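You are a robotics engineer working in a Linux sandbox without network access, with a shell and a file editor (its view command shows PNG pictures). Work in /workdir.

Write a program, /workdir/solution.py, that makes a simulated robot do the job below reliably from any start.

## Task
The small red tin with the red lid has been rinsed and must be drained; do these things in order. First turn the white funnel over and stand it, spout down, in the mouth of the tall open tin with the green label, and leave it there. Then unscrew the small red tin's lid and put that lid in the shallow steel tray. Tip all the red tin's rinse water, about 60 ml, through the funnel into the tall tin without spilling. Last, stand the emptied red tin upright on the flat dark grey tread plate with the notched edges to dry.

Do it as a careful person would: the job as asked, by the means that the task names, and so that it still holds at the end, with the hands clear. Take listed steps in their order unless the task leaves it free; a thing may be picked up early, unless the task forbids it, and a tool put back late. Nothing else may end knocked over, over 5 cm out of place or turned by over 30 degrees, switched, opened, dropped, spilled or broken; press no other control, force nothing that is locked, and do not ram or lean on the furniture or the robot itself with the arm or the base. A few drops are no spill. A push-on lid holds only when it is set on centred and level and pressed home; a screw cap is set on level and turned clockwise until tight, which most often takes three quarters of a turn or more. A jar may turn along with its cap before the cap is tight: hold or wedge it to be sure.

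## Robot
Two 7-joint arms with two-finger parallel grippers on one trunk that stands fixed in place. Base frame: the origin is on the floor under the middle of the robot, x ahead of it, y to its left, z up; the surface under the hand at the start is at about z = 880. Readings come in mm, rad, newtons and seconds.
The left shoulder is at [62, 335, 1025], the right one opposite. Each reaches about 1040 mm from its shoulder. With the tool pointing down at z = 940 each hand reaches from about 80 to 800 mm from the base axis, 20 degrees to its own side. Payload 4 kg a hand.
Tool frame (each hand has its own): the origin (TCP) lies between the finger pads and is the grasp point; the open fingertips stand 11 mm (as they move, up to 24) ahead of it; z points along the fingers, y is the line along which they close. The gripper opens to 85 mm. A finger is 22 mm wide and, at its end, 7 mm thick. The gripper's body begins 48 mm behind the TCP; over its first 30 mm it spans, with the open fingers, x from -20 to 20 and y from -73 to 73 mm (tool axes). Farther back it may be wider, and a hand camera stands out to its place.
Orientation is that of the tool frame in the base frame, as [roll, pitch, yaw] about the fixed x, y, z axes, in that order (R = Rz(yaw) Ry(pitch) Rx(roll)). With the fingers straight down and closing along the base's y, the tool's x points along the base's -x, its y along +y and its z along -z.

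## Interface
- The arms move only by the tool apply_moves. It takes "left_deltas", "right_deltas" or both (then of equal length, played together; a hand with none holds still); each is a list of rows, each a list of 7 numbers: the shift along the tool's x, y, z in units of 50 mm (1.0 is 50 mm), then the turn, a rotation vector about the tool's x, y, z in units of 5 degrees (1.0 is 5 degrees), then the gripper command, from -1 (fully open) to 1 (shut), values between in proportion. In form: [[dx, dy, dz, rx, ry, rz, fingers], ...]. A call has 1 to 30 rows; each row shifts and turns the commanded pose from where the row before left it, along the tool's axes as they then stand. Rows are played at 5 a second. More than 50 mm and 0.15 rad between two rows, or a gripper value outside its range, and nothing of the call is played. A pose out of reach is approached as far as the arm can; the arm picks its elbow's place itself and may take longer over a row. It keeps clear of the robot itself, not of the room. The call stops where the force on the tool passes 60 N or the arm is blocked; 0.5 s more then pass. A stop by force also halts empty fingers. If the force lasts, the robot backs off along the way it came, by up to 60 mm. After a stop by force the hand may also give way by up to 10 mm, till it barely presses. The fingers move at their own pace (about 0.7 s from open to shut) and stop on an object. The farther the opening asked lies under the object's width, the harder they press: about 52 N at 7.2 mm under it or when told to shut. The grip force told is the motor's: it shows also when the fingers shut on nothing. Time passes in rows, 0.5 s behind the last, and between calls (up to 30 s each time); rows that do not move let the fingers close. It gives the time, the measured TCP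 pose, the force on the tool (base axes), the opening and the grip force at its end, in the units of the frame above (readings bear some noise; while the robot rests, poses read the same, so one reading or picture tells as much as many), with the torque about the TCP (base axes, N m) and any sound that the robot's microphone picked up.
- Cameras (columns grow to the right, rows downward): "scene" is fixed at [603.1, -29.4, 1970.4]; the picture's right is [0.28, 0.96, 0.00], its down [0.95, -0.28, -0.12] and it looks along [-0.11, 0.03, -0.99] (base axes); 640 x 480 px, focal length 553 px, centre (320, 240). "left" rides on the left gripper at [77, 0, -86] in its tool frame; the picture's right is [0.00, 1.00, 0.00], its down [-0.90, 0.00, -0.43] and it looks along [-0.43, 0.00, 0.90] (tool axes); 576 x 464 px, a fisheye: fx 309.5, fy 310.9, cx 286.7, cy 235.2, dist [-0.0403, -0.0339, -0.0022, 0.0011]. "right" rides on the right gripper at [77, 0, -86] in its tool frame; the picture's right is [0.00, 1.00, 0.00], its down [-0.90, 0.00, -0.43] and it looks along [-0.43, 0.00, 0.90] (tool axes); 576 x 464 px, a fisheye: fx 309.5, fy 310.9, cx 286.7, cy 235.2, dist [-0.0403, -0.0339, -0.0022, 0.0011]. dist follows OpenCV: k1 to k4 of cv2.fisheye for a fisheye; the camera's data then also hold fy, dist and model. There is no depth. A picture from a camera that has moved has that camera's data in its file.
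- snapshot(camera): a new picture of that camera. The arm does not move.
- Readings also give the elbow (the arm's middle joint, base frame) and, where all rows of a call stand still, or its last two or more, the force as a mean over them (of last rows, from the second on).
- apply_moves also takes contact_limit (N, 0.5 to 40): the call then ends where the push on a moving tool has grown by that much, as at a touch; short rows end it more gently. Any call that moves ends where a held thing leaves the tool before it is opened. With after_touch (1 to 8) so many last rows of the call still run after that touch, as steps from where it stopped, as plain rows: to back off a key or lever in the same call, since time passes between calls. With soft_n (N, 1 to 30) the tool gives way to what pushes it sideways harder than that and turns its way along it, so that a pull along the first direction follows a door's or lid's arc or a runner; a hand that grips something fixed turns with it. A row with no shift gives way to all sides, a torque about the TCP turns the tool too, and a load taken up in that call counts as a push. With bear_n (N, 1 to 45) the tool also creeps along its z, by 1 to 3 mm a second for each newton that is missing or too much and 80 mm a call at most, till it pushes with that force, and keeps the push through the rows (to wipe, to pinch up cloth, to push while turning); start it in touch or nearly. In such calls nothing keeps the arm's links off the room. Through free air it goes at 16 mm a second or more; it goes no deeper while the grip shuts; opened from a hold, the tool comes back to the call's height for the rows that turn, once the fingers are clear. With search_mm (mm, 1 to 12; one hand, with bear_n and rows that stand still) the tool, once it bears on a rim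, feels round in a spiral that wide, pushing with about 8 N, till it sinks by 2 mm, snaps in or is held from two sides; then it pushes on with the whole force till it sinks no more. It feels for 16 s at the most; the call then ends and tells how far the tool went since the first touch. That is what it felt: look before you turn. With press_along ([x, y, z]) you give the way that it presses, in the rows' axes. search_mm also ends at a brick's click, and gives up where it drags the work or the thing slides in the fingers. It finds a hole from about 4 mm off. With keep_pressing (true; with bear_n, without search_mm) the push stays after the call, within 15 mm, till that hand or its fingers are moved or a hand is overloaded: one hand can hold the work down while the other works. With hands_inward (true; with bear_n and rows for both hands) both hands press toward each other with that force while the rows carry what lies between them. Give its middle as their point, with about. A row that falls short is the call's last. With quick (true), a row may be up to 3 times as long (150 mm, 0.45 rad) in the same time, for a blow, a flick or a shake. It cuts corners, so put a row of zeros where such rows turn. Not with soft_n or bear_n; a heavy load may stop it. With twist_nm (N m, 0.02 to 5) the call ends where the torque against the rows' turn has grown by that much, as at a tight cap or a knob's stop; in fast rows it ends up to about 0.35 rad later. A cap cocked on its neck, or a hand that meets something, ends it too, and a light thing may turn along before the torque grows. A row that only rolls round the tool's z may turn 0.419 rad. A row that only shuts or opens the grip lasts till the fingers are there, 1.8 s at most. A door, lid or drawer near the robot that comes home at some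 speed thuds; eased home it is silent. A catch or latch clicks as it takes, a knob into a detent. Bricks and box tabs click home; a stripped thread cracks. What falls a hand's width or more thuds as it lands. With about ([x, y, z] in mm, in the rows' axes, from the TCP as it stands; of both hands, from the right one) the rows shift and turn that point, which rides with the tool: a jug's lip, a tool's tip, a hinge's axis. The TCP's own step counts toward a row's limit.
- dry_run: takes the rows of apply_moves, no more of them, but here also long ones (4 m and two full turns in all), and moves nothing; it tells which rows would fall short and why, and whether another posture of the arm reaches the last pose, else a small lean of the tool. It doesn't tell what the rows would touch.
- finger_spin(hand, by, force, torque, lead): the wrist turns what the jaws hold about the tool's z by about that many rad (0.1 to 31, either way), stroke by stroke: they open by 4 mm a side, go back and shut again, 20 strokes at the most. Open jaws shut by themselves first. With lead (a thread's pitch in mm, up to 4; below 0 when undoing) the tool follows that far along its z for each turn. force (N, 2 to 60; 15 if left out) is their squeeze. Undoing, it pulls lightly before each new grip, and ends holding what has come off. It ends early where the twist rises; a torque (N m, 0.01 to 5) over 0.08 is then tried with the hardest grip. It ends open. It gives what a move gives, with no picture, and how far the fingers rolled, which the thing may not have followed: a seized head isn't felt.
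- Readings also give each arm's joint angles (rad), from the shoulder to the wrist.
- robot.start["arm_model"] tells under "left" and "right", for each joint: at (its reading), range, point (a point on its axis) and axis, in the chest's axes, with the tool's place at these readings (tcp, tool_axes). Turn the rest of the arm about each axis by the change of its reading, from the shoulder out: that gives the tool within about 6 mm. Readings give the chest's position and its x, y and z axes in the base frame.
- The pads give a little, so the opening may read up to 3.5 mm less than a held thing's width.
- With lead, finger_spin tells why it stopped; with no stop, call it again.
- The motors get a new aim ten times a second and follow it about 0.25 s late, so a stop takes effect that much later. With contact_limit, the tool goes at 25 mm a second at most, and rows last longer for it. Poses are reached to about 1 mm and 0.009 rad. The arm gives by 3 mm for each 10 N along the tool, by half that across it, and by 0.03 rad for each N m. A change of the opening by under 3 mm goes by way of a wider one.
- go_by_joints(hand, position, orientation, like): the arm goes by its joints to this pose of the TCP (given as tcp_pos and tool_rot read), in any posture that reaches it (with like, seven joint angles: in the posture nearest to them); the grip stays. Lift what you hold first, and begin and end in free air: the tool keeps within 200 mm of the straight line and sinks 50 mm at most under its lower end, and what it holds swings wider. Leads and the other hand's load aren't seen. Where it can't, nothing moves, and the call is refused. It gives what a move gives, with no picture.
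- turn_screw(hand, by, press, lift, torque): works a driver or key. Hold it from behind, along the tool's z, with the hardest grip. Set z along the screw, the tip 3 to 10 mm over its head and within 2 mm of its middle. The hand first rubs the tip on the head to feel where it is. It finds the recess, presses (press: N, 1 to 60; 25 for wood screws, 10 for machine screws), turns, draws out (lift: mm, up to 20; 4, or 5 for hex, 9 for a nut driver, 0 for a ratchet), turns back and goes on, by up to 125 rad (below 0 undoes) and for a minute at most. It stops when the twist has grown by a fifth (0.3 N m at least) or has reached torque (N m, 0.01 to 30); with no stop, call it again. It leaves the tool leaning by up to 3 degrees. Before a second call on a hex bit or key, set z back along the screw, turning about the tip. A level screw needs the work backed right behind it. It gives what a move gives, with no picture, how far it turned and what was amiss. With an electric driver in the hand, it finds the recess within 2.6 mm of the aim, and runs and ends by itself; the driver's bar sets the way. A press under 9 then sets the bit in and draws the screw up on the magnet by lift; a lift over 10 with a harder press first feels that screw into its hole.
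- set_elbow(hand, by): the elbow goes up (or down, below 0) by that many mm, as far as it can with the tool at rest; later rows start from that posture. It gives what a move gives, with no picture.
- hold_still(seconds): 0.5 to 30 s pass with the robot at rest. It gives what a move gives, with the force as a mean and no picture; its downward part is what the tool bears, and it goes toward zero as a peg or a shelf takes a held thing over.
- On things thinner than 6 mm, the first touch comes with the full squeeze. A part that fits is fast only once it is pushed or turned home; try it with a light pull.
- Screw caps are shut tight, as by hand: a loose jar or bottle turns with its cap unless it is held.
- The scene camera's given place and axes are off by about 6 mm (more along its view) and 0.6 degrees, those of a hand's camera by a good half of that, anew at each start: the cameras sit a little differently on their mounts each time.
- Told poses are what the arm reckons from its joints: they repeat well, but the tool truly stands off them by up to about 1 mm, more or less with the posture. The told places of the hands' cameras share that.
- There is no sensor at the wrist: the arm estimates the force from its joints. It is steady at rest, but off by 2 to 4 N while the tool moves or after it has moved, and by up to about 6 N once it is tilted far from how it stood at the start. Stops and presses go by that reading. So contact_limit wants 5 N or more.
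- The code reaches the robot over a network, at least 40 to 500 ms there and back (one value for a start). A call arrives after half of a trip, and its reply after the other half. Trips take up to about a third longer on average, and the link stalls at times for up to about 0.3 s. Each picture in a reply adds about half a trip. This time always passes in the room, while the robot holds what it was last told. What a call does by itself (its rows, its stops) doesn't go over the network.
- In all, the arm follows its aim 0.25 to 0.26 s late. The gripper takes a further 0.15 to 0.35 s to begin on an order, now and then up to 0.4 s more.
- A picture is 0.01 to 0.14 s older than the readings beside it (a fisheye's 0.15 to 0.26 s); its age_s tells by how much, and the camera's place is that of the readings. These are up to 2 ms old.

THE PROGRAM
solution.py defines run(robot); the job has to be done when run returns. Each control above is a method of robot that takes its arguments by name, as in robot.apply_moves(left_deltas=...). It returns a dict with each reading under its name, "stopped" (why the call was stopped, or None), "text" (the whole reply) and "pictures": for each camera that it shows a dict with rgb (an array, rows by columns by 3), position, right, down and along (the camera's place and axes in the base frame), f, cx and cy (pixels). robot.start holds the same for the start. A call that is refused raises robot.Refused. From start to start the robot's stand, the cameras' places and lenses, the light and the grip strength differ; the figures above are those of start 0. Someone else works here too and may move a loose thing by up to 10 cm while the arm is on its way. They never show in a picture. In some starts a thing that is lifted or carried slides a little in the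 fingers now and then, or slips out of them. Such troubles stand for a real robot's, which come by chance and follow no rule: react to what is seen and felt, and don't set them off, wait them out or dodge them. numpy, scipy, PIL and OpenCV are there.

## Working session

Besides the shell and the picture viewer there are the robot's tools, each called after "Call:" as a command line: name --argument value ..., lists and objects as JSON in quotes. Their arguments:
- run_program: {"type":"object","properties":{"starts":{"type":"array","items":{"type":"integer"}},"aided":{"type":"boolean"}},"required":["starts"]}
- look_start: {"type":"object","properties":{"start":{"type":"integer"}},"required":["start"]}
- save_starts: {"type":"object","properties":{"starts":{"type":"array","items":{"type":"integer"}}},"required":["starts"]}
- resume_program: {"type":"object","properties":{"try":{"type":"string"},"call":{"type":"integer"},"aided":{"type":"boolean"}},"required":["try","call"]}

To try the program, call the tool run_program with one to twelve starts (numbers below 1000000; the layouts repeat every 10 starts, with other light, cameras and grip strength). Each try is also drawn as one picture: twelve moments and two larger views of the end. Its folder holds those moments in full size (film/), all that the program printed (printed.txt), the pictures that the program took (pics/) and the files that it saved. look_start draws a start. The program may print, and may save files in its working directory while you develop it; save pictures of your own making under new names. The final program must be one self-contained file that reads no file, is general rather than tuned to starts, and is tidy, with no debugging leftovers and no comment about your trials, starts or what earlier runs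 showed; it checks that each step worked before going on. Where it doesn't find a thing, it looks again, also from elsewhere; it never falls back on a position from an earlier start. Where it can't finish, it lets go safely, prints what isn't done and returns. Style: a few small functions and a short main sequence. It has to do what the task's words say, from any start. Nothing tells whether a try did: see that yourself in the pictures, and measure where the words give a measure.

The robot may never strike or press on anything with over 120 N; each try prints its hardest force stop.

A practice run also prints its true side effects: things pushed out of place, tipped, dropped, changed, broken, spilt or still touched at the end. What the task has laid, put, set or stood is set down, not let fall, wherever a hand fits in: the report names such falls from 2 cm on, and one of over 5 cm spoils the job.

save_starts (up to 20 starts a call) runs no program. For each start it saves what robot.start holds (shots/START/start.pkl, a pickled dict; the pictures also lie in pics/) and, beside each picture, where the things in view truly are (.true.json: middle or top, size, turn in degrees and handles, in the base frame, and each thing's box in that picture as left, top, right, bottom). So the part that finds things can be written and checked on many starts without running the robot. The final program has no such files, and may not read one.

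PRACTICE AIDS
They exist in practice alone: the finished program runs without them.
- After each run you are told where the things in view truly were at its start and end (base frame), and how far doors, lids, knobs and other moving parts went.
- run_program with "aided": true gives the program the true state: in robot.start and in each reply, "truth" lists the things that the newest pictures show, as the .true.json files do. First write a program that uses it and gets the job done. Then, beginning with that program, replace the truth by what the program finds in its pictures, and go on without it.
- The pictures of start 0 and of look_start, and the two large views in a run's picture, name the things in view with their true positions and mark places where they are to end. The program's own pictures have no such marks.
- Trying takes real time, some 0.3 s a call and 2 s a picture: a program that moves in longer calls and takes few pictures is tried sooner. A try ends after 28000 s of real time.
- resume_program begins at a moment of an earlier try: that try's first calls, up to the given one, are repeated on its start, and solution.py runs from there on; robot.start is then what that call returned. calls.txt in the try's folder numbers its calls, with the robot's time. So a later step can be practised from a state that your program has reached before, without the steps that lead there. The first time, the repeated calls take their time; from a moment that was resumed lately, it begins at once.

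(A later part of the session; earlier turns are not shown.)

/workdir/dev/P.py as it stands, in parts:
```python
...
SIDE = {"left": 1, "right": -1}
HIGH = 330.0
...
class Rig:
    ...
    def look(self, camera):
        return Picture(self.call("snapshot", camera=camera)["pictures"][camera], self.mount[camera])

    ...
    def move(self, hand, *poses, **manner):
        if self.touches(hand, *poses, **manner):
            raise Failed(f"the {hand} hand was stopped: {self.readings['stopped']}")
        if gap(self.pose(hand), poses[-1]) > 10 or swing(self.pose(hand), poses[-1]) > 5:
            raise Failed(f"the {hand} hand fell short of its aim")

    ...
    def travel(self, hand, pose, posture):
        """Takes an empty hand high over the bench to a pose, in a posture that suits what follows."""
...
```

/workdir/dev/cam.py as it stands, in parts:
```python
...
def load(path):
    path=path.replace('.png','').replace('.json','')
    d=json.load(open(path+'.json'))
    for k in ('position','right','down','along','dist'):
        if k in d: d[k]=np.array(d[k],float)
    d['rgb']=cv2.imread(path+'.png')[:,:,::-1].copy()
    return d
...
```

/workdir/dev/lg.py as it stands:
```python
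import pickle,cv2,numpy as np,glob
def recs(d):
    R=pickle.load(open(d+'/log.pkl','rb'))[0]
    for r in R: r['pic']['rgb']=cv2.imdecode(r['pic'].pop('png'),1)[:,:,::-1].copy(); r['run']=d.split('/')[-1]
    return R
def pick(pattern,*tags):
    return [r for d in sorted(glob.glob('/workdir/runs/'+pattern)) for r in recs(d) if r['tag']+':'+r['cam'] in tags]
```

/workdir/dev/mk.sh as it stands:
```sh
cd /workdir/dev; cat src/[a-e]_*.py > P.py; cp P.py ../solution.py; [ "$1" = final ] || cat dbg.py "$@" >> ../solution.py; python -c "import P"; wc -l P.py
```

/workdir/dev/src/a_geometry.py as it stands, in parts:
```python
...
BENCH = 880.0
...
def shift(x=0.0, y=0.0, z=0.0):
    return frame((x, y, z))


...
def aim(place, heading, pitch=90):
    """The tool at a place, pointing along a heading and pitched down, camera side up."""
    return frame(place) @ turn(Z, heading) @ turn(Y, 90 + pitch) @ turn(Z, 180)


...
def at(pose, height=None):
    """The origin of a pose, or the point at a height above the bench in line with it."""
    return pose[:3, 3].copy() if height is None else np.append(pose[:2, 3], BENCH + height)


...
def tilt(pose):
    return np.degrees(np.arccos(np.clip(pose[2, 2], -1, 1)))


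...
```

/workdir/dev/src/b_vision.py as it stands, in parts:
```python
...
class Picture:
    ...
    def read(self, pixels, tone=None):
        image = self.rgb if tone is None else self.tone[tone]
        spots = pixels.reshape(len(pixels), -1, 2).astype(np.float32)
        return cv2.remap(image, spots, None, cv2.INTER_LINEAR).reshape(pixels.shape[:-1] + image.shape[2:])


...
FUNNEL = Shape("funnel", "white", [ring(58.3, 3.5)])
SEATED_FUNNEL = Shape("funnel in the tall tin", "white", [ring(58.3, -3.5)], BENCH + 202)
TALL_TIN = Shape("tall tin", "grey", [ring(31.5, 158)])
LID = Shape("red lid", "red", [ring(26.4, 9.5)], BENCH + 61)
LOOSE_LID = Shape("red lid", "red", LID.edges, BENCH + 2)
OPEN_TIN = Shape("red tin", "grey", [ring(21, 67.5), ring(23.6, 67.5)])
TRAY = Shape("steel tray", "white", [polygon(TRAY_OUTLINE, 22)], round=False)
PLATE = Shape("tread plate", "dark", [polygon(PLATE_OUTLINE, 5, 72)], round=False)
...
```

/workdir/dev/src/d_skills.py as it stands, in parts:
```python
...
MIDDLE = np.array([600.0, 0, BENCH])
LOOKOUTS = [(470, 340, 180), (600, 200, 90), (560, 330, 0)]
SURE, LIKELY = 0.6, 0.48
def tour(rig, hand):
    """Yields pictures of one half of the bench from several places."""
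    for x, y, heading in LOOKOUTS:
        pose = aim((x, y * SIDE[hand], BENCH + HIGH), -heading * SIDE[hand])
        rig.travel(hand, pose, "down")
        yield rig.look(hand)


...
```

```bash
cd /workdir; ls runs | tail -5; python - <<'E'
import pickle,numpy as np
L=pickle.load(open('runs/012_start20/log.pkl','rb'))
for e in L:
    if e['kind']=='call':
        n=e['now']
        print(e['n'],e['name'],e['where'],e['t'],e['stopped'],n['left_tcp_pos'],np.round(n['left_joint angles'],2).tolist(),n['right_tcp_pos'],np.round(n['right_joint angles'],2).tolist())
    else: print(e['kind'],e['where'],e.get('text'))
E
```

```text
009_start10
010_start5
011_start10
011_start3
012_start20
1 snapshot survey/look 0.0 None [356.7, 118.3, 1249.6] [0.54, 0.18, -0.1, 1.0, 0.02, 1.96, 2.51] [342.4, -155.4, 1249.5] [0.51, 0.09, -0.05, 1.1, 0.0, 1.94, 2.59]
2 go_by_joints survey/tour/travel/go 5.0 None [470.1, 339.9, 1210.3] [-0.69, 0.57, -1.5, 1.0, 0.63, 2.0, 2.65] [342.4, -155.3, 1249.5] [0.51, 0.09, -0.05, 1.1, 0.0, 1.94, 2.59]
3 snapshot survey/tour/look 5.0 None [470.1, 339.9, 1210.3] [-0.69, 0.57, -1.5, 1.0, 0.63, 2.0, 2.65] [342.4, -155.3, 1249.5] [0.51, 0.09, -0.05, 1.1, 0.0, 1.94, 2.59]
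refused survey/tour/travel/go go_by_joints was refused: it found no way there; nothing moved
4 go_by_joints survey/tour/travel/go 12.0 None [500.1, 330.0, 1300.1] [-0.49, 0.16, -0.22, 1.0, -0.42, 1.7, 0.94] [342.4, -155.3, 1249.5] [0.51, 0.09, -0.05, 1.1, 0.0, 1.94, 2.59]
refused survey/tour/travel/go go_by_joints was refused: it found no way there; nothing moved
5 apply_moves let_go/release/fingers 13.5 None [500.2, 329.9, 1300.1] [-0.49, 0.16, -0.23, 1.0, -0.42, 1.7, 0.94] [342.4, -155.3, 1249.5] [0.51, 0.09, -0.05, 1.1, 0.0, 1.94, 2.59]
6 apply_moves let_go/touches 15.6 None [500.2, 329.9, 1300.1] [-0.49, 0.16, -0.23, 1.0, -0.42, 1.7, 0.94] [341.7, -155.6, 1278.3] [0.51, 0.13, -0.05, 0.96, 0.01, 2.05, 2.58]
7 apply_moves let_go/release/fingers 16.7 None [500.2, 329.9, 1300.0] [-0.49, 0.16, -0.23, 1.0, -0.42, 1.7, 0.94] [341.8, -155.6, 1279.4] [0.51, 0.13, -0.05, 0.96, 0.01, 2.05, 2.58]
8 apply_moves let_go/touches 19.0 None [487.2, 342.5, 1330.3] [-0.52, 0.17, -0.21, 0.87, -0.44, 1.82, 0.93] [341.8, -155.7, 1279.5] [0.51, 0.13, -0.05, 0.96, 0.01, 2.05, 2.58]
9 snapshot survey/look 19.0 None [487.2, 342.5, 1330.3] [-0.52, 0.17, -0.21, 0.87, -0.44, 1.82, 0.93] [341.8, -155.7, 1279.5] [0.51, 0.13, -0.05, 0.96, 0.01, 2.05, 2.58]
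10 go_by_joints survey/tour/travel/go 25.6 None [469.8, 340.2, 1210.2] [-0.69, 0.56, -1.49, 1.0, 0.62, 2.0, 2.65] [341.8, -155.6, 1279.5] [0.51, 0.13, -0.05, 0.96, 0.01, 2.05, 2.58]
11 snapshot survey/tour/look 25.6 None [469.8, 340.2, 1210.2] [-0.69, 0.56, -1.49, 1.0, 0.62, 2.0, 2.65] [341.8, -155.6, 1279.5] [0.51, 0.13, -0.05, 0.96, 0.01, 2.05, 2.58]
refused survey/tour/travel/go go_by_joints was refused: it found no way there; nothing moved
12 go_by_joints survey/tour/travel/go 32.6 None [500.4, 330.0, 1299.8] [-0.5, 0.16, -0.23, 1.0, -0.42, 1.7, 0.95] [341.8, -155.6, 1279.5] [0.51, 0.13, -0.05, 0.96, 0.01, 2.05, 2.58]
refused survey/tour/travel/go go_by_joints was refused: it found no way there; nothing moved
13 apply_moves let_go/release/fingers 34.1 None [500.4, 329.8, 1299.8] [-0.5, 0.16, -0.23, 1.0, -0.42, 1.7, 0.95] [341.8, -155.6, 1279.5] [0.51, 0.13, -0.05, 0.96, 0.01, 2.05, 2.58]
14 apply_moves let_go/touches 35.2 None [500.4, 329.7, 1299.8] [-0.5, 0.16, -0.23, 1.0, -0.42, 1.7, 0.95] [341.7, -155.5, 1280.4] [0.51, 0.12, -0.05, 0.96, 0.01, 2.05, 2.58]
15 apply_moves let_go/release/fingers 36.3 None [500.4, 329.8, 1299.8] [-0.5, 0.16, -0.23, 1.0, -0.42, 1.7, 0.95] [341.7, -155.6, 1280.4] [0.51, 0.12, -0.05, 0.96, 0.01, 2.05, 2.58]
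16 apply_moves let_go/touches 38.6 None [487.5, 342.4, 1329.7] [-0.52, 0.18, -0.21, 0.87, -0.44, 1.82, 0.93] [341.8, -155.5, 1280.4] [0.51, 0.12, -0.05, 0.96, 0.01, 2.05, 2.58]
17 snapshot survey/look 38.6 None [487.5, 342.4, 1329.7] [-0.52, 0.18, -0.21, 0.87, -0.44, 1.82, 0.93] [341.8, -155.5, 1280.4] [0.51, 0.12, -0.05, 0.96, 0.01, 2.05, 2.58]
18 go_by_joints survey/tour/travel/go 45.2 None [469.3, 340.0, 1210.3] [-0.7, 0.56, -1.49, 1.0, 0.62, 2.0, 2.65] [341.8, -155.6, 1280.4] [0.51, 0.12, -0.05, 0.96, 0.01, 2.05, 2.58]
19 snapshot survey/tour/look 45.2 None [469.3, 340.0, 1210.3] [-0.7, 0.56, -1.49, 1.0, 0.62, 2.0, 2.65] [341.8, -155.6, 1280.4] [0.51, 0.12, -0.05, 0.96, 0.01, 2.05, 2.58]
refused survey/tour/travel/go go_by_joints was refused: it found no way there; nothing moved
20 go_by_joints survey/tour/travel/go 52.2 None [499.9, 330.2, 1300.0] [-0.52, 0.16, -0.26, 1.0, -0.42, 1.7, 0.94] [341.8, -155.5, 1280.4] [0.51, 0.12, -0.05, 0.96, 0.01, 2.05, 2.58]
refused survey/tour/travel/go go_by_joints was refused: it found no way there; nothing moved
21 apply_moves let_go/release/fingers 53.7 None [499.8, 329.9, 1299.9] [-0.52, 0.16, -0.26, 1.0, -0.42, 1.7, 0.94] [341.8, -155.6, 1280.4] [0.51, 0.12, -0.05, 0.96, 0.01, 2.05, 2.58]
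22 apply_moves let_go/touches 54.8 None [499.7, 329.9, 1300.0] [-0.52, 0.16, -0.26, 1.0, -0.42, 1.7, 0.94] [341.6, -155.5, 1281.9] [0.51, 0.12, -0.05, 0.96, 0.0, 2.05, 2.59]
23 apply_moves let_go/release/fingers 55.9 None [499.8, 329.9, 1299.9] [-0.52, 0.16, -0.26, 1.0, -0.42, 1.7, 0.94] [341.6, -155.7, 1282.0] [0.51, 0.12, -0.05, 0.96, 0.0, 2.05, 2.59]
24 apply_moves let_go/touches 58.2 None [487.6, 342.6, 1329.7] [-0.55, 0.18, -0.25, 0.87, -0.43, 1.82, 0.92] [341.6, -155.7, 1282.0] [0.51, 0.12, -0.05, 0.96, 0.0, 2.05, 2.59]
25 snapshot survey/look 58.2 None [487.6, 342.6, 1329.7] [-0.55, 0.18, -0.25, 0.87, -0.43, 1.82, 0.92] [341.6, -155.7, 1282.0] [0.51, 0.12, -0.05, 0.96, 0.0, 2.05, 2.59]
26 go_by_joints survey/tour/travel/go 64.8 None [469.5, 340.0, 1210.2] [-0.7, 0.56, -1.49, 1.0, 0.62, 2.0, 2.65] [341.7, -155.7, 1281.9] [0.51, 0.12, -0.05, 0.96, 0.0, 2.05, 2.59]
27 snapshot survey/tour/look 64.8 None [469.5, 340.0, 1210.2] [-0.7, 0.56, -1.49, 1.0, 0.62, 2.0, 2.65] [341.7, -155.7, 1281.9] [0.51, 0.12, -0.05, 0.96, 0.0, 2.05, 2.59]
refused survey/tour/travel/go go_by_joints was refused: it found no way there; nothing moved
28 go_by_joints survey/tour/travel/go 71.8 None [500.4, 329.9, 1300.1] [-0.47, 0.16, -0.2, 1.0, -0.43, 1.71, 0.95] [341.6, -155.7, 1281.9] [0.51, 0.12, -0.05, 0.96, 0.0, 2.05, 2.59]
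refused survey/tour/travel/go go_by_joints was refused: it found no way there; nothing moved
29 apply_moves let_go/release/fingers 73.3 None [500.4, 329.8, 1300.1] [-0.47, 0.16, -0.2, 1.0, -0.43, 1.71, 0.95] [341.6, -155.7, 1281.9] [0.51, 0.12, -0.05, 0.96, 0.0, 2.05, 2.59]
30 apply_moves let_go/touches 74.4 None [500.3, 329.8, 1300.1] [-0.47, 0.16, -0.2, 1.0, -0.43, 1.71, 0.95] [341.4, -155.8, 1283.5] [0.51, 0.12, -0.05, 0.96, 0.01, 2.05, 2.58]
31 apply_moves let_go/release/fingers 75.5 None [500.4, 329.8, 1300.1] [-0.47, 0.16, -0.2, 1.0, -0.43, 1.71, 0.95] [341.6, -155.8, 1283.4] [0.51, 0.12, -0.05, 0.96, 0.01, 2.05, 2.58]
32 apply_moves let_go/touches 77.8 None [487.9, 342.6, 1330.0] [-0.5, 0.18, -0.18, 0.87, -0.45, 1.82, 0.93] [341.5, -155.8, 1283.5] [0.51, 0.12, -0.05, 0.96, 0.01, 2.05, 2.58]
```

View /workdir/start0/pics/000_scene.png

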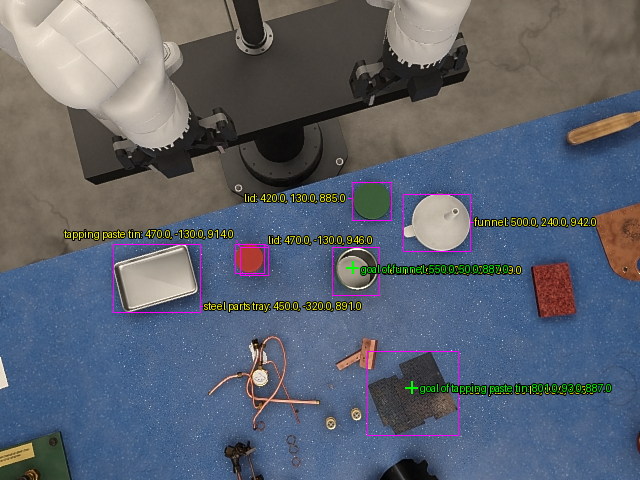

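```bash
cd /workdir/dev; ls -t | head -30; cat t1.py | head -40; cat e7.py 2>/dev/null; python - <<'E'
import pickle,numpy as np
s=pickle.load(open('../shots/0/start.pkl','rb'))
for h in ('left','right'):
    m=s['arm_model'][h]
    print(h,m)
E
```

```text
P.py
mk.sh
dbg.py
src
v3.py
t2.py
t9.py
t8.py
t3.py
tr.py
t7.py
mounts.pkl
t1.py
t6.py
t5.py
e8.py
t4.py
v2.py
v1.py
e7.py
lg.py
ev.py
base.py
e6.py
e5.py
e4.py
e3.py
e2.py
k1.py
kin.py
from lg import *; from P import *; import cam,time,glob,pickle
import base
print(np.abs(aim((0,0,0),-40,22)[:3,:3]-base.attitude(-40,22)).max())
M={}
for d in sorted(glob.glob('/workdir/runs/00[78]_start*')):
    R=recs(d); 
    for h,tags,mid in (('left',['f_hover','f_mid','f_lifted'],(550,200)),('right',['r_hover','tray_high','lid_in'],(550,-250))):
        sh=[cam.load(d+'/pics/000_'+h)]+[[r['pic'] for r in R if r['tag']==t and r['cam']==h][:1] for t in tags]
        sh=[sh[0]]+[s[0] for s in sh[1:] if s]
        P=[Picture(s) for s in sh]
        if len(P)<2: M[d.split("/")[-1],h]=np.eye(4); continue
        t=time.time()
        n=[len(bench_matches(a,b,mid)) for k,a in enumerate(P) for b in P[:k]]
        m=calibrate(P,mid); M[d.split('/')[-1],h]=m
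        print(d[-11:],h,n,m[:3,3].round(1),Rotation.from_matrix(m[:3,:3]).as_rotvec(degrees=True).round(2),'%.1f'%(time.time()-t))
pickle.dump(M,open('mounts.pkl','wb'))
def run(robot):
    g=Rig(robot); g.grip['left']=1; g.grip['right']=grip_cmd(64)
    p,R=g.pose('left'); g.look('left')
    for k in range(1,11):
        r=g.move('left',p+[0,0,15*k],step=5)
        t=[t for t in r['truth'] if t['name']=='tapping paste tin'][0]
        print(r['t'],r['left_tcp_pos'][2],r['left_opening'],r['left_grasp_force'],t['centre'],t['tilt'],(r['stopped'] or '')[:60],[k for k in r if 'sound' in k or 'hear' in k])
        if r['left_opening']<30: print(r['text'][:150]); break
    g.look('left')
left {'at': [0.4653, 0.07941, -0.0829, 1.1198, 0.00593, 1.94238, 2.5974], 'range': [[-3.05433, 3.05433], [-2.19911, 2.19911], [-3.05433, 3.05433], [0.03491, 2.53073], [-3.05433, 3.05433], [-2.04204, 2.04204], [-3.05433, 3.05433]], 'point': [[60.0, 330.0, -128.4], [62.4, 334.8, 0.0], [80.2, 333.0, 209.7], [91.8, 320.1, 419.5], [254.5, 213.9, 495.3], [338.7, 162.6, 533.7], [338.6, 162.3, 366.3]], 'axis': [[0.0, 0.0, -1.0], [0.4486, 0.8937, 0.0], [0.0708, -0.0356, 0.9969], [0.5209, 0.8536, -0.0066], [0.7965, -0.4832, 0.3633], [0.519, 0.8548, -0.0011], [-0.0004, -0.001, -1.0]], 'slides': [False, False, False, False, False, False, False], 'tcp': [338.5, 162.1, 224.2], 'tool_axes': [[-1.0, 0.0015, 0.0004], [0.0015, 1.0, -0.001], [-0.0004, -0.001, -1.0]]}
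right {'at': [0.51871, 0.12339, -0.06528, 1.06989, 0.00855, 1.94866, 2.56092], 'range': [[-3.05433, 3.05433], [-2.19911, 2.19911], [-3.05433, 3.05433], [0.03491, 2.53073], [-3.05433, 3.05433], [-2.04204, 2.04204], [-3.05433, 3.05433]], 'point': [[60.0, -330.0, -128.4], [62.7, -334.7, 0.0], [88.3, -327.4, 208.8], [107.3, -309.2, 417.6], [265.8, -197.7, 494.6], [348.0, -143.5, 533.6], [347.9, -143.4, 366.2]], 'axis': [[0.0, 0.0, 1.0], [-0.4958, 0.8684, 0.0], [-0.1068, -0.061, -0.9924], [-0.5511, 0.8344, 0.008], [-0.7772, -0.5097, -0.3689], [-0.5484, 0.8362, 0.0], [0.0001, 0.0, 1.0]], 'slides': [False, False, False, False, False, False, False], 'tcp': [347.9, -143.4, 224.1], 'tool_axes': [[-1.0, 0.0003, 0.0001], [0.0003, 1.0, 0.0], [-0.0001, 0.0, -1.0]]}
```

```bash
cd /workdir/dev; cat tr.py | head -40; python - <<'E'
import re
p='src/d_skills.py'; s=open(p).read()
s=s.replace('''LOOKOUTS = [(470, 340, 180), (600, 200, 90), (560, 330, 0)]''','''LOOKOUTS = [(540, 330, HIGH, 0), (520, 220, HIGH, 90), (480, 340, 260, 130)]''')
s=s.replace('''    for x, y, heading in LOOKOUTS:
        pose = aim((x, y * SIDE[hand], BENCH + HIGH), -heading * SIDE[hand])
        rig.travel(hand, pose, "down")
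        yield rig.look(hand)
''','''    poses = [aim((x, y * SIDE[hand], BENCH + z), -heading * SIDE[hand]) for x, y, z, heading in LOOKOUTS]
    rig.travel(hand, poses[0], "down")
    for pose in poses:
        rig.move(hand, pose)
        yield rig.look(hand)
''')
open(p,'w').write(s)
E
sh mk.sh
```

```text
from P import *
def tpose(t,kind):
    """true pose from the truth record (upright or exactly inverted things only)"""
    c=np.array(t['centre'],float); y=np.radians(t['yaw'])
    if kind=='funnel':
        c=c-10*np.array([np.cos(y),np.sin(y),0]); return frame(c-[0,0,62.5])
    return frame(c-[0,0,{'tall':79,'red':34,'lid':5,'tray':11,'plate':2.5}[kind]])
SH=dict(funnel=FUNNEL,tall=TALL_TIN,lid=LID,red=OPEN_TIN,tray=TRAY,plate=PLATE)
def draw(rgb,pic,shape,pose,col=(0,255,0),im=None):
    im=np.ascontiguousarray(rgb).copy() if im is None else im
    for e in shape.edges:
        for u in pic.pixels(apply(pose,e)): cv2.circle(im,(int(u[0]*16),int(u[1]*16)),12,col,-1,cv2.LINE_AA,4)
    return im
def tool(now,h): return frame(now[h+'_tcp_pos'],Rotation.from_euler('xyz',now[h+'_tool_rot']).as_matrix())
769 P.py
```

Call:
run_program --starts '[20]' --aided true

```text
start 20: the program ran to its end; ended at 320 s after 157 calls; force stops 0; side effects: none; picture: runs/013_start20/film.png
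truly, at the start (base frame, mm): funnel middle [500.0, 240.0, 942.0], turned -90.0 degrees; steam oil tin middle [550.0, 50.0, 959.0], turned -90.0 degrees; tapping paste tin middle [470.0, -130.0, 914.0], turned -90.0 degrees; tread plate middle [801.0, 93.0, 883.0], turned -90.0 degrees; lid middle [470.0, -130.0, 946.0], turned -90.0 degrees; lid middle [420.0, 130.0, 885.0], turned -90.0 degrees; steel parts tray middle [450.0, -320.0, 891.0], turned -90.0 degrees
truly, at the end (base frame, mm): funnel middle [547.0, 57.0, 1018.0], turned 117.0 degrees; steam oil tin middle [550.0, 50.0, 959.0], turned -90.0 degrees; tapping paste tin middle [804.0, 93.0, 918.0], turned -91.0 degrees; tread plate middle [801.0, 93.0, 883.0], turned -90.0 degrees; union nut on the gauge pipe middle [633.0, -156.0, 886.0], turned -89.0 degrees; pressure gauge middle [702.0, -167.0, 890.0], turned -89.0 degrees; thick copper pipe middle [694.0, -145.0, 887.0], turned -90.0 degrees; union nut on the bent pipe middle [675.0, -214.0, 885.0], turned -90.0 degrees; valve adjuster middle [806.0, -20.0, 909.0], turned to 0.0 degrees (shut -180.0, open 180.0); bent copper pipe middle [710.0, -233.0, 887.0], turned -90.0 degrees; thin copper pipe middle [720.0, -151.0, 882.0], turned -90.0 degrees; copper trough middle [706.0, 36.0, 885.0], turned -90.0 degrees; safety valve middle [806.0, -20.0, 894.0], turned -90.0 degrees; copper channel middle [707.0, -3.0, 884.0], turned -90.0 degrees; valve adjuster middle [808.0, -70.0, 909.0], turned to -0.0 degrees (shut -180.0, open 180.0); copper washer middle [778.0, -202.0, 881.0], turned -90.0 degrees
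truly, parts that move: valve lever turns from 0 (shut) to 60 (open) degrees: -0 at the start, -0 to -0 on the way, -0 at the end; valve adjuster turns from -180 (shut) to 180 (open) degrees: 0 at the start, 0 to 0 on the way, 0 at the end; valve adjuster turns from -180 (shut) to 180 (open) degrees: 0 at the start, 0 to 0 on the way, 0 at the end; valve adjuster turns from -180 (shut) to 180 (open) degrees: -0 at the start, -0 to -0 on the way, -0 at the end
Done.
```

View /workdir/runs/013_start20/film.png

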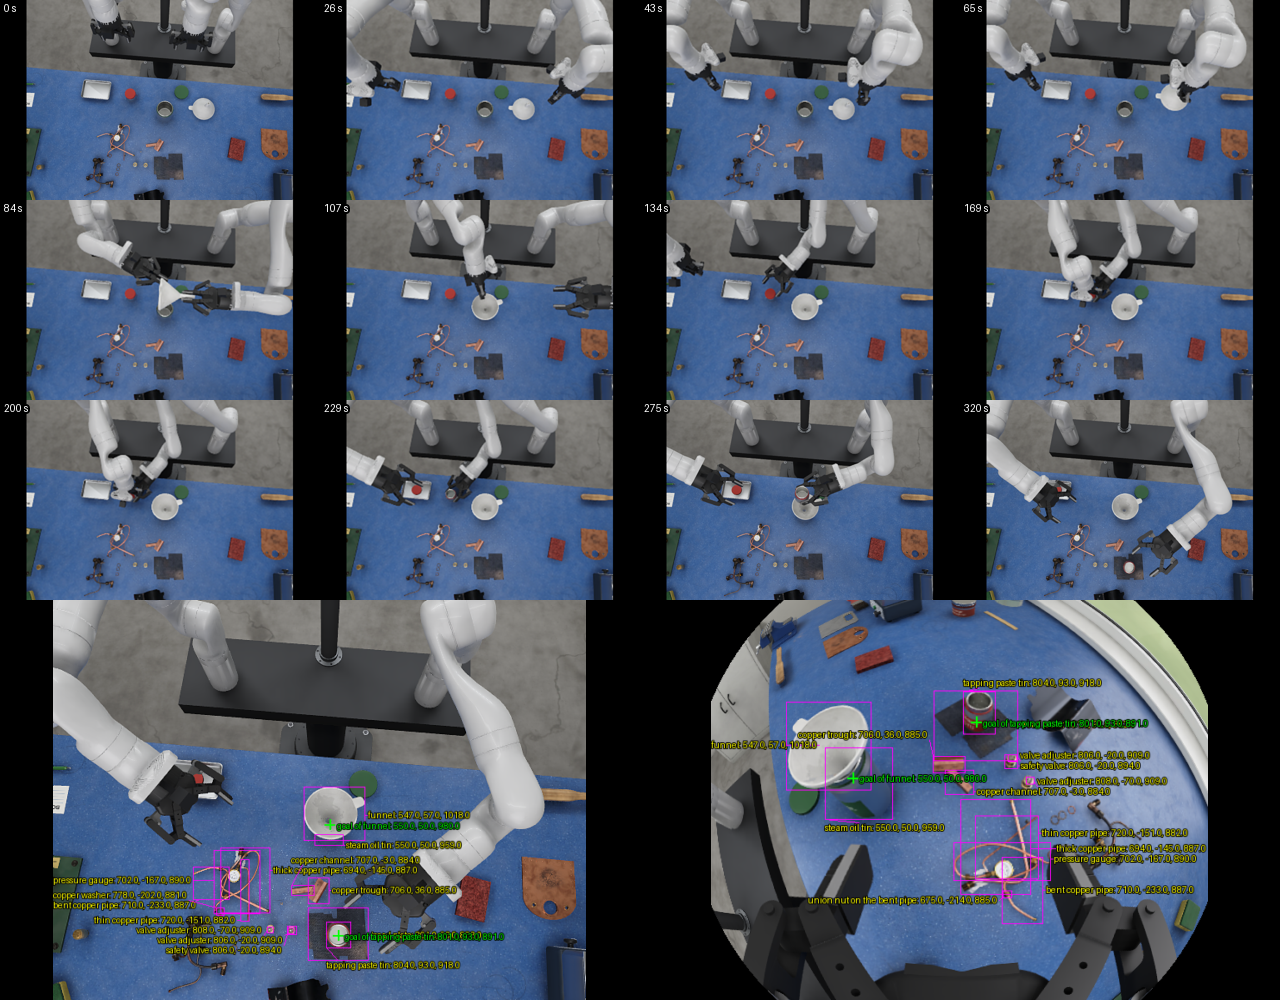

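```bash
cd /workdir/dev; cat > show.py <<'E'
import pickle,sys,numpy as np
from tr import *
KIND=dict(FUNNEL='funnel',SEATED_FUNNEL='funnel',TALL_TIN='tall',LID='lid',LOOSE_LID='lid',OPEN_TIN='red',TRAY='tray',PLATE='plate')
def centre(e):
    sh=e['shape']; p=e['pose']
    off={'FUNNEL':62.5,'SEATED_FUNNEL':-62.5,'TALL_TIN':79,'LID':5,'LOOSE_LID':5,'OPEN_TIN':34,'TRAY':11,'PLATE':2.5}[sh]
    return at(p@shift(z=off))
def err(e):
    t=e['truth'].get(KIND[e['shape']])
    if not t: return None
    c=np.array(t['centre'],float)
    if 'FUNNEL' in e['shape'] and (t['tilt']<20 or t['tilt']>160):
        y=np.radians(t['yaw']); c=c-10*np.array([np.cos(y),np.sin(y),0])
    return (centre(e)-c).round(0).tolist()
if __name__=='__main__':
    L=pickle.load(open('/workdir/runs/'+sys.argv[1]+'/log.pkl','rb')); mode=sys.argv[2] if len(sys.argv)>2 else 'f'
    a,b=(int(sys.argv[3]),int(sys.argv[4])) if len(sys.argv)>4 else (0,9999)
    for e in L:
        if not a<=e['n']<=b: continue
        if e['kind']=='call':
            if e['stopped'] or (mode=='c' and e['name']!='snapshot'):
                n=e['now']; print(e['n'],e['where'][-45:],e['t'],(e['stopped'] or '')[:60],'L',np.round(n['left_tcp_pos']).astype(int).tolist(),n['left_opening'],'R',np.round(n['right_tcp_pos']).astype(int).tolist(),n['right_opening'])
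        elif e['kind']=='refused': print(e['n'],e['where'],e['text'])
        else: print('  ',e['n'],e['where'][-45:],e['cam'],e['shape'],'%.2f'%e['score'],at(e['pose']).round().astype(int).tolist(),'tilt %.0f'%tilt(e['pose']),'err',err(e))
E
python show.py 013_start20
```

```text
   17 survey/find scene TALL_TIN 0.72 [544, 44, 880] tilt 0 err [-6.0, -6.0, 0.0]
   18 stand_funnel/find scene FUNNEL 0.79 [493, 244, 880] tilt 0 err [-7.0, -6.0, 0.0]
   22 stand_funnel/pick_funnel/spot left FUNNEL 0.75 [500, 251, 880] tilt 0 err [-0.0, 1.0, 0.0]
   25 stand_funnel/pick_funnel/close_in/spot left FUNNEL 0.76 [500, 252, 880] tilt 0 err [-0.0, 2.0, 0.0]
   27 stand_funnel/pick_funnel/close_in/spot left FUNNEL 0.72 [500, 252, 880] tilt 0 err [-0.0, 2.0, 0.0]
   29 stand_funnel/pick_funnel/close_in/spot left FUNNEL 0.70 [500, 252, 880] tilt 0 err [0.0, 2.0, 0.0]
   33 stand_funnel/pick_funnel/in_hand left FUNNEL 0.64 [500, 253, 922] tilt 1 err [-1.0, 3.0, 2.0]
   39 stand_funnel/pass_funnel/in_hand left FUNNEL 0.55 [540, 29, 1232] tilt 91 err [-1.0, 2.0, -12.0]
   41 stand_funnel/pass_funnel/in_hand left FUNNEL 0.57 [540, 29, 1232] tilt 90 err [-1.0, 2.0, -11.0]
   48 stand_funnel/seat_funnel/in_hand left FUNNEL 0.59 [544, 45, 1208] tilt 179 err [0.0, 0.0, 2.0]
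   50 stand_funnel/seat_funnel/close_in/spot right TALL_TIN 0.73 [549, 50, 880] tilt 0 err [-1.0, -0.0, 0.0]
   52 stand_funnel/seat_funnel/close_in/spot right TALL_TIN 0.75 [549, 50, 880] tilt 0 err [-1.0, 0.0, 0.0]
   54 stand_funnel/seat_funnel/close_in/spot right TALL_TIN 0.73 [549, 50, 880] tilt 0 err [-1.0, 0.0, 0.0]
   56 stand_funnel/seat_funnel/in_hand left FUNNEL 0.63 [551, 50, 1109] tilt 178 err [-0.0, -1.0, 2.0]
   60 stand_funnel/check_seat left SEATED_FUNNEL 0.69 [551, 47, 1083] tilt 2 err [-1.0, -2.0, 1.0]
   61 open_tin/find scene LID 0.78 [465, -135, 941] tilt 0 err [-5.0, -5.0, 0.0]
   67 open_tin/hold_tin/close_in/spot left LID 0.71 [471, -129, 941] tilt 0 err [1.0, 1.0, 0.0]
   69 open_tin/hold_tin/close_in/spot left LID 0.71 [472, -129, 941] tilt 0 err [2.0, 1.0, 0.0]
   71 open_tin/hold_tin/close_in/spot left LID 0.68 [471, -129, 941] tilt 0 err [1.0, 1.0, 0.0]
   77 open_tin/unscrew/reach_lid/close_in/spot right LID 0.75 [472, -129, 941] tilt 0 err [1.0, 0.0, 0.0]
   79 open_tin/unscrew/reach_lid/close_in/spot right LID 0.66 [471, -129, 941] tilt 0 err [0.0, 0.0, 0.0]
   97 open_tin/lay_lid/find scene TRAY 0.67 [444, -324, 880] tilt 0 err [-6.0, -4.0, 0.0]
   99 open_tin/lay_lid/close_in/spot right TRAY 0.75 [451, -320, 880] tilt 0 err [1.0, -0.0, 0.0]
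   101 open_tin/lay_lid/close_in/spot right TRAY 0.67 [451, -321, 880] tilt 0 err [1.0, -1.0, 0.0]
   103 open_tin/lay_lid/close_in/spot right TRAY 0.53 [449, -321, 880] tilt 0 err [-1.0, -1.0, 0.0]
105 open_tin/lay_lid/set_down/touches 220.1 stopped in row 10 (right hand): the force on the tool change L [466, -125, 909] 54.0 R [450, -321, 906] 52.8
   108 open_tin/spot right LOOSE_LID 0.77 [452, -321, 882] tilt 0 err [2.0, -0.0, -2.0]
   111 drain_tin/lift_tin/tin_grip/in_hand left OPEN_TIN 0.72 [471, -127, 881] tilt 1 err [1.0, 1.0, 1.0]
   113 drain_tin/lift_tin/tin_grip/in_hand left OPEN_TIN 0.72 [473, -126, 917] tilt 2 err [2.0, 1.0, 1.0]
   115 drain_tin/lift_tin/tin_grip/in_hand left OPEN_TIN 0.75 [470, -126, 961] tilt 2 err [1.0, 1.0, 1.0]
   117 drain_tin/close_in/route/tin_grip/in_hand left OPEN_TIN 0.74 [471, -125, 1142] tilt 2 err [1.0, 1.0, 0.0]
   119 drain_tin/close_in/spot right SEATED_FUNNEL 0.63 [551, 48, 1082] tilt 0 err [2.0, -3.0, 0.0]
   120 drain_tin/close_in/route/tin_grip/in_hand left OPEN_TIN 0.79 [519, 35, 1144] tilt 6 err [1.0, 1.0, 0.0]
   122 drain_tin/close_in/spot right SEATED_FUNNEL 0.54 [552, 50, 1082] tilt 0 err [2.0, -1.0, 0.0]
   123 drain_tin/close_in/route/tin_grip/in_hand left OPEN_TIN 0.79 [524, 33, 1114] tilt 0 err [1.0, 2.0, 1.0]
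   124 drain_tin/tin_grip/in_hand left OPEN_TIN 0.79 [524, 33, 1114] tilt 0 err [1.0, 1.0, 1.0]
   126 drain_tin/tin_grip/in_hand left OPEN_TIN 0.75 [489, 14, 1113] tilt 45 err [2.0, 1.0, 0.0]
   128 drain_tin/tin_grip/in_hand left OPEN_TIN 0.67 [488, 12, 1168] tilt 92 err [1.0, 2.0, 1.0]
   131 drain_tin/in_hand left OPEN_TIN 0.67 [511, 27, 1201] tilt 127 err [2.0, 2.0, 0.0]
   134 park_tin/find scene PLATE 0.69 [794, 87, 880] tilt 0 err [-7.0, -6.0, -0.0]
   136 park_tin/close_in/route/in_hand left OPEN_TIN 0.79 [527, 36, 1142] tilt 0 err [1.0, 2.0, 1.0]
   138 park_tin/close_in/spot right PLATE 0.67 [802, 91, 880] tilt 0 err [1.0, -2.0, -0.0]
   139 park_tin/close_in/route/in_hand left OPEN_TIN 0.76 [800, 89, 1143] tilt 4 err [1.0, 1.0, 2.0]
   141 park_tin/close_in/spot right PLATE 0.67 [802, 91, 880] tilt 0 err [1.0, -2.0, -0.0]
   142 park_tin/close_in/route/in_hand left OPEN_TIN 0.75 [807, 93, 1143] tilt 6 err [1.0, 2.0, 1.0]
   144 park_tin/close_in/spot right PLATE 0.52 [801, 91, 880] tilt 0 err [-0.0, -2.0, -0.0]
   145 park_tin/close_in/route/in_hand left OPEN_TIN 0.77 [807, 92, 947] tilt 4 err [1.0, 1.0, 0.0]
147 park_tin/set_down/touches 302.2 stopped in row 13 (left hand): the force on the tool changed L [803, 93, 915] 53.5 R [624, -142, 1180] 64.3
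   151 park_tin/spot left OPEN_TIN 0.61 [805, 95, 880] tilt 0 err [1.0, 2.0, -4.0]
```

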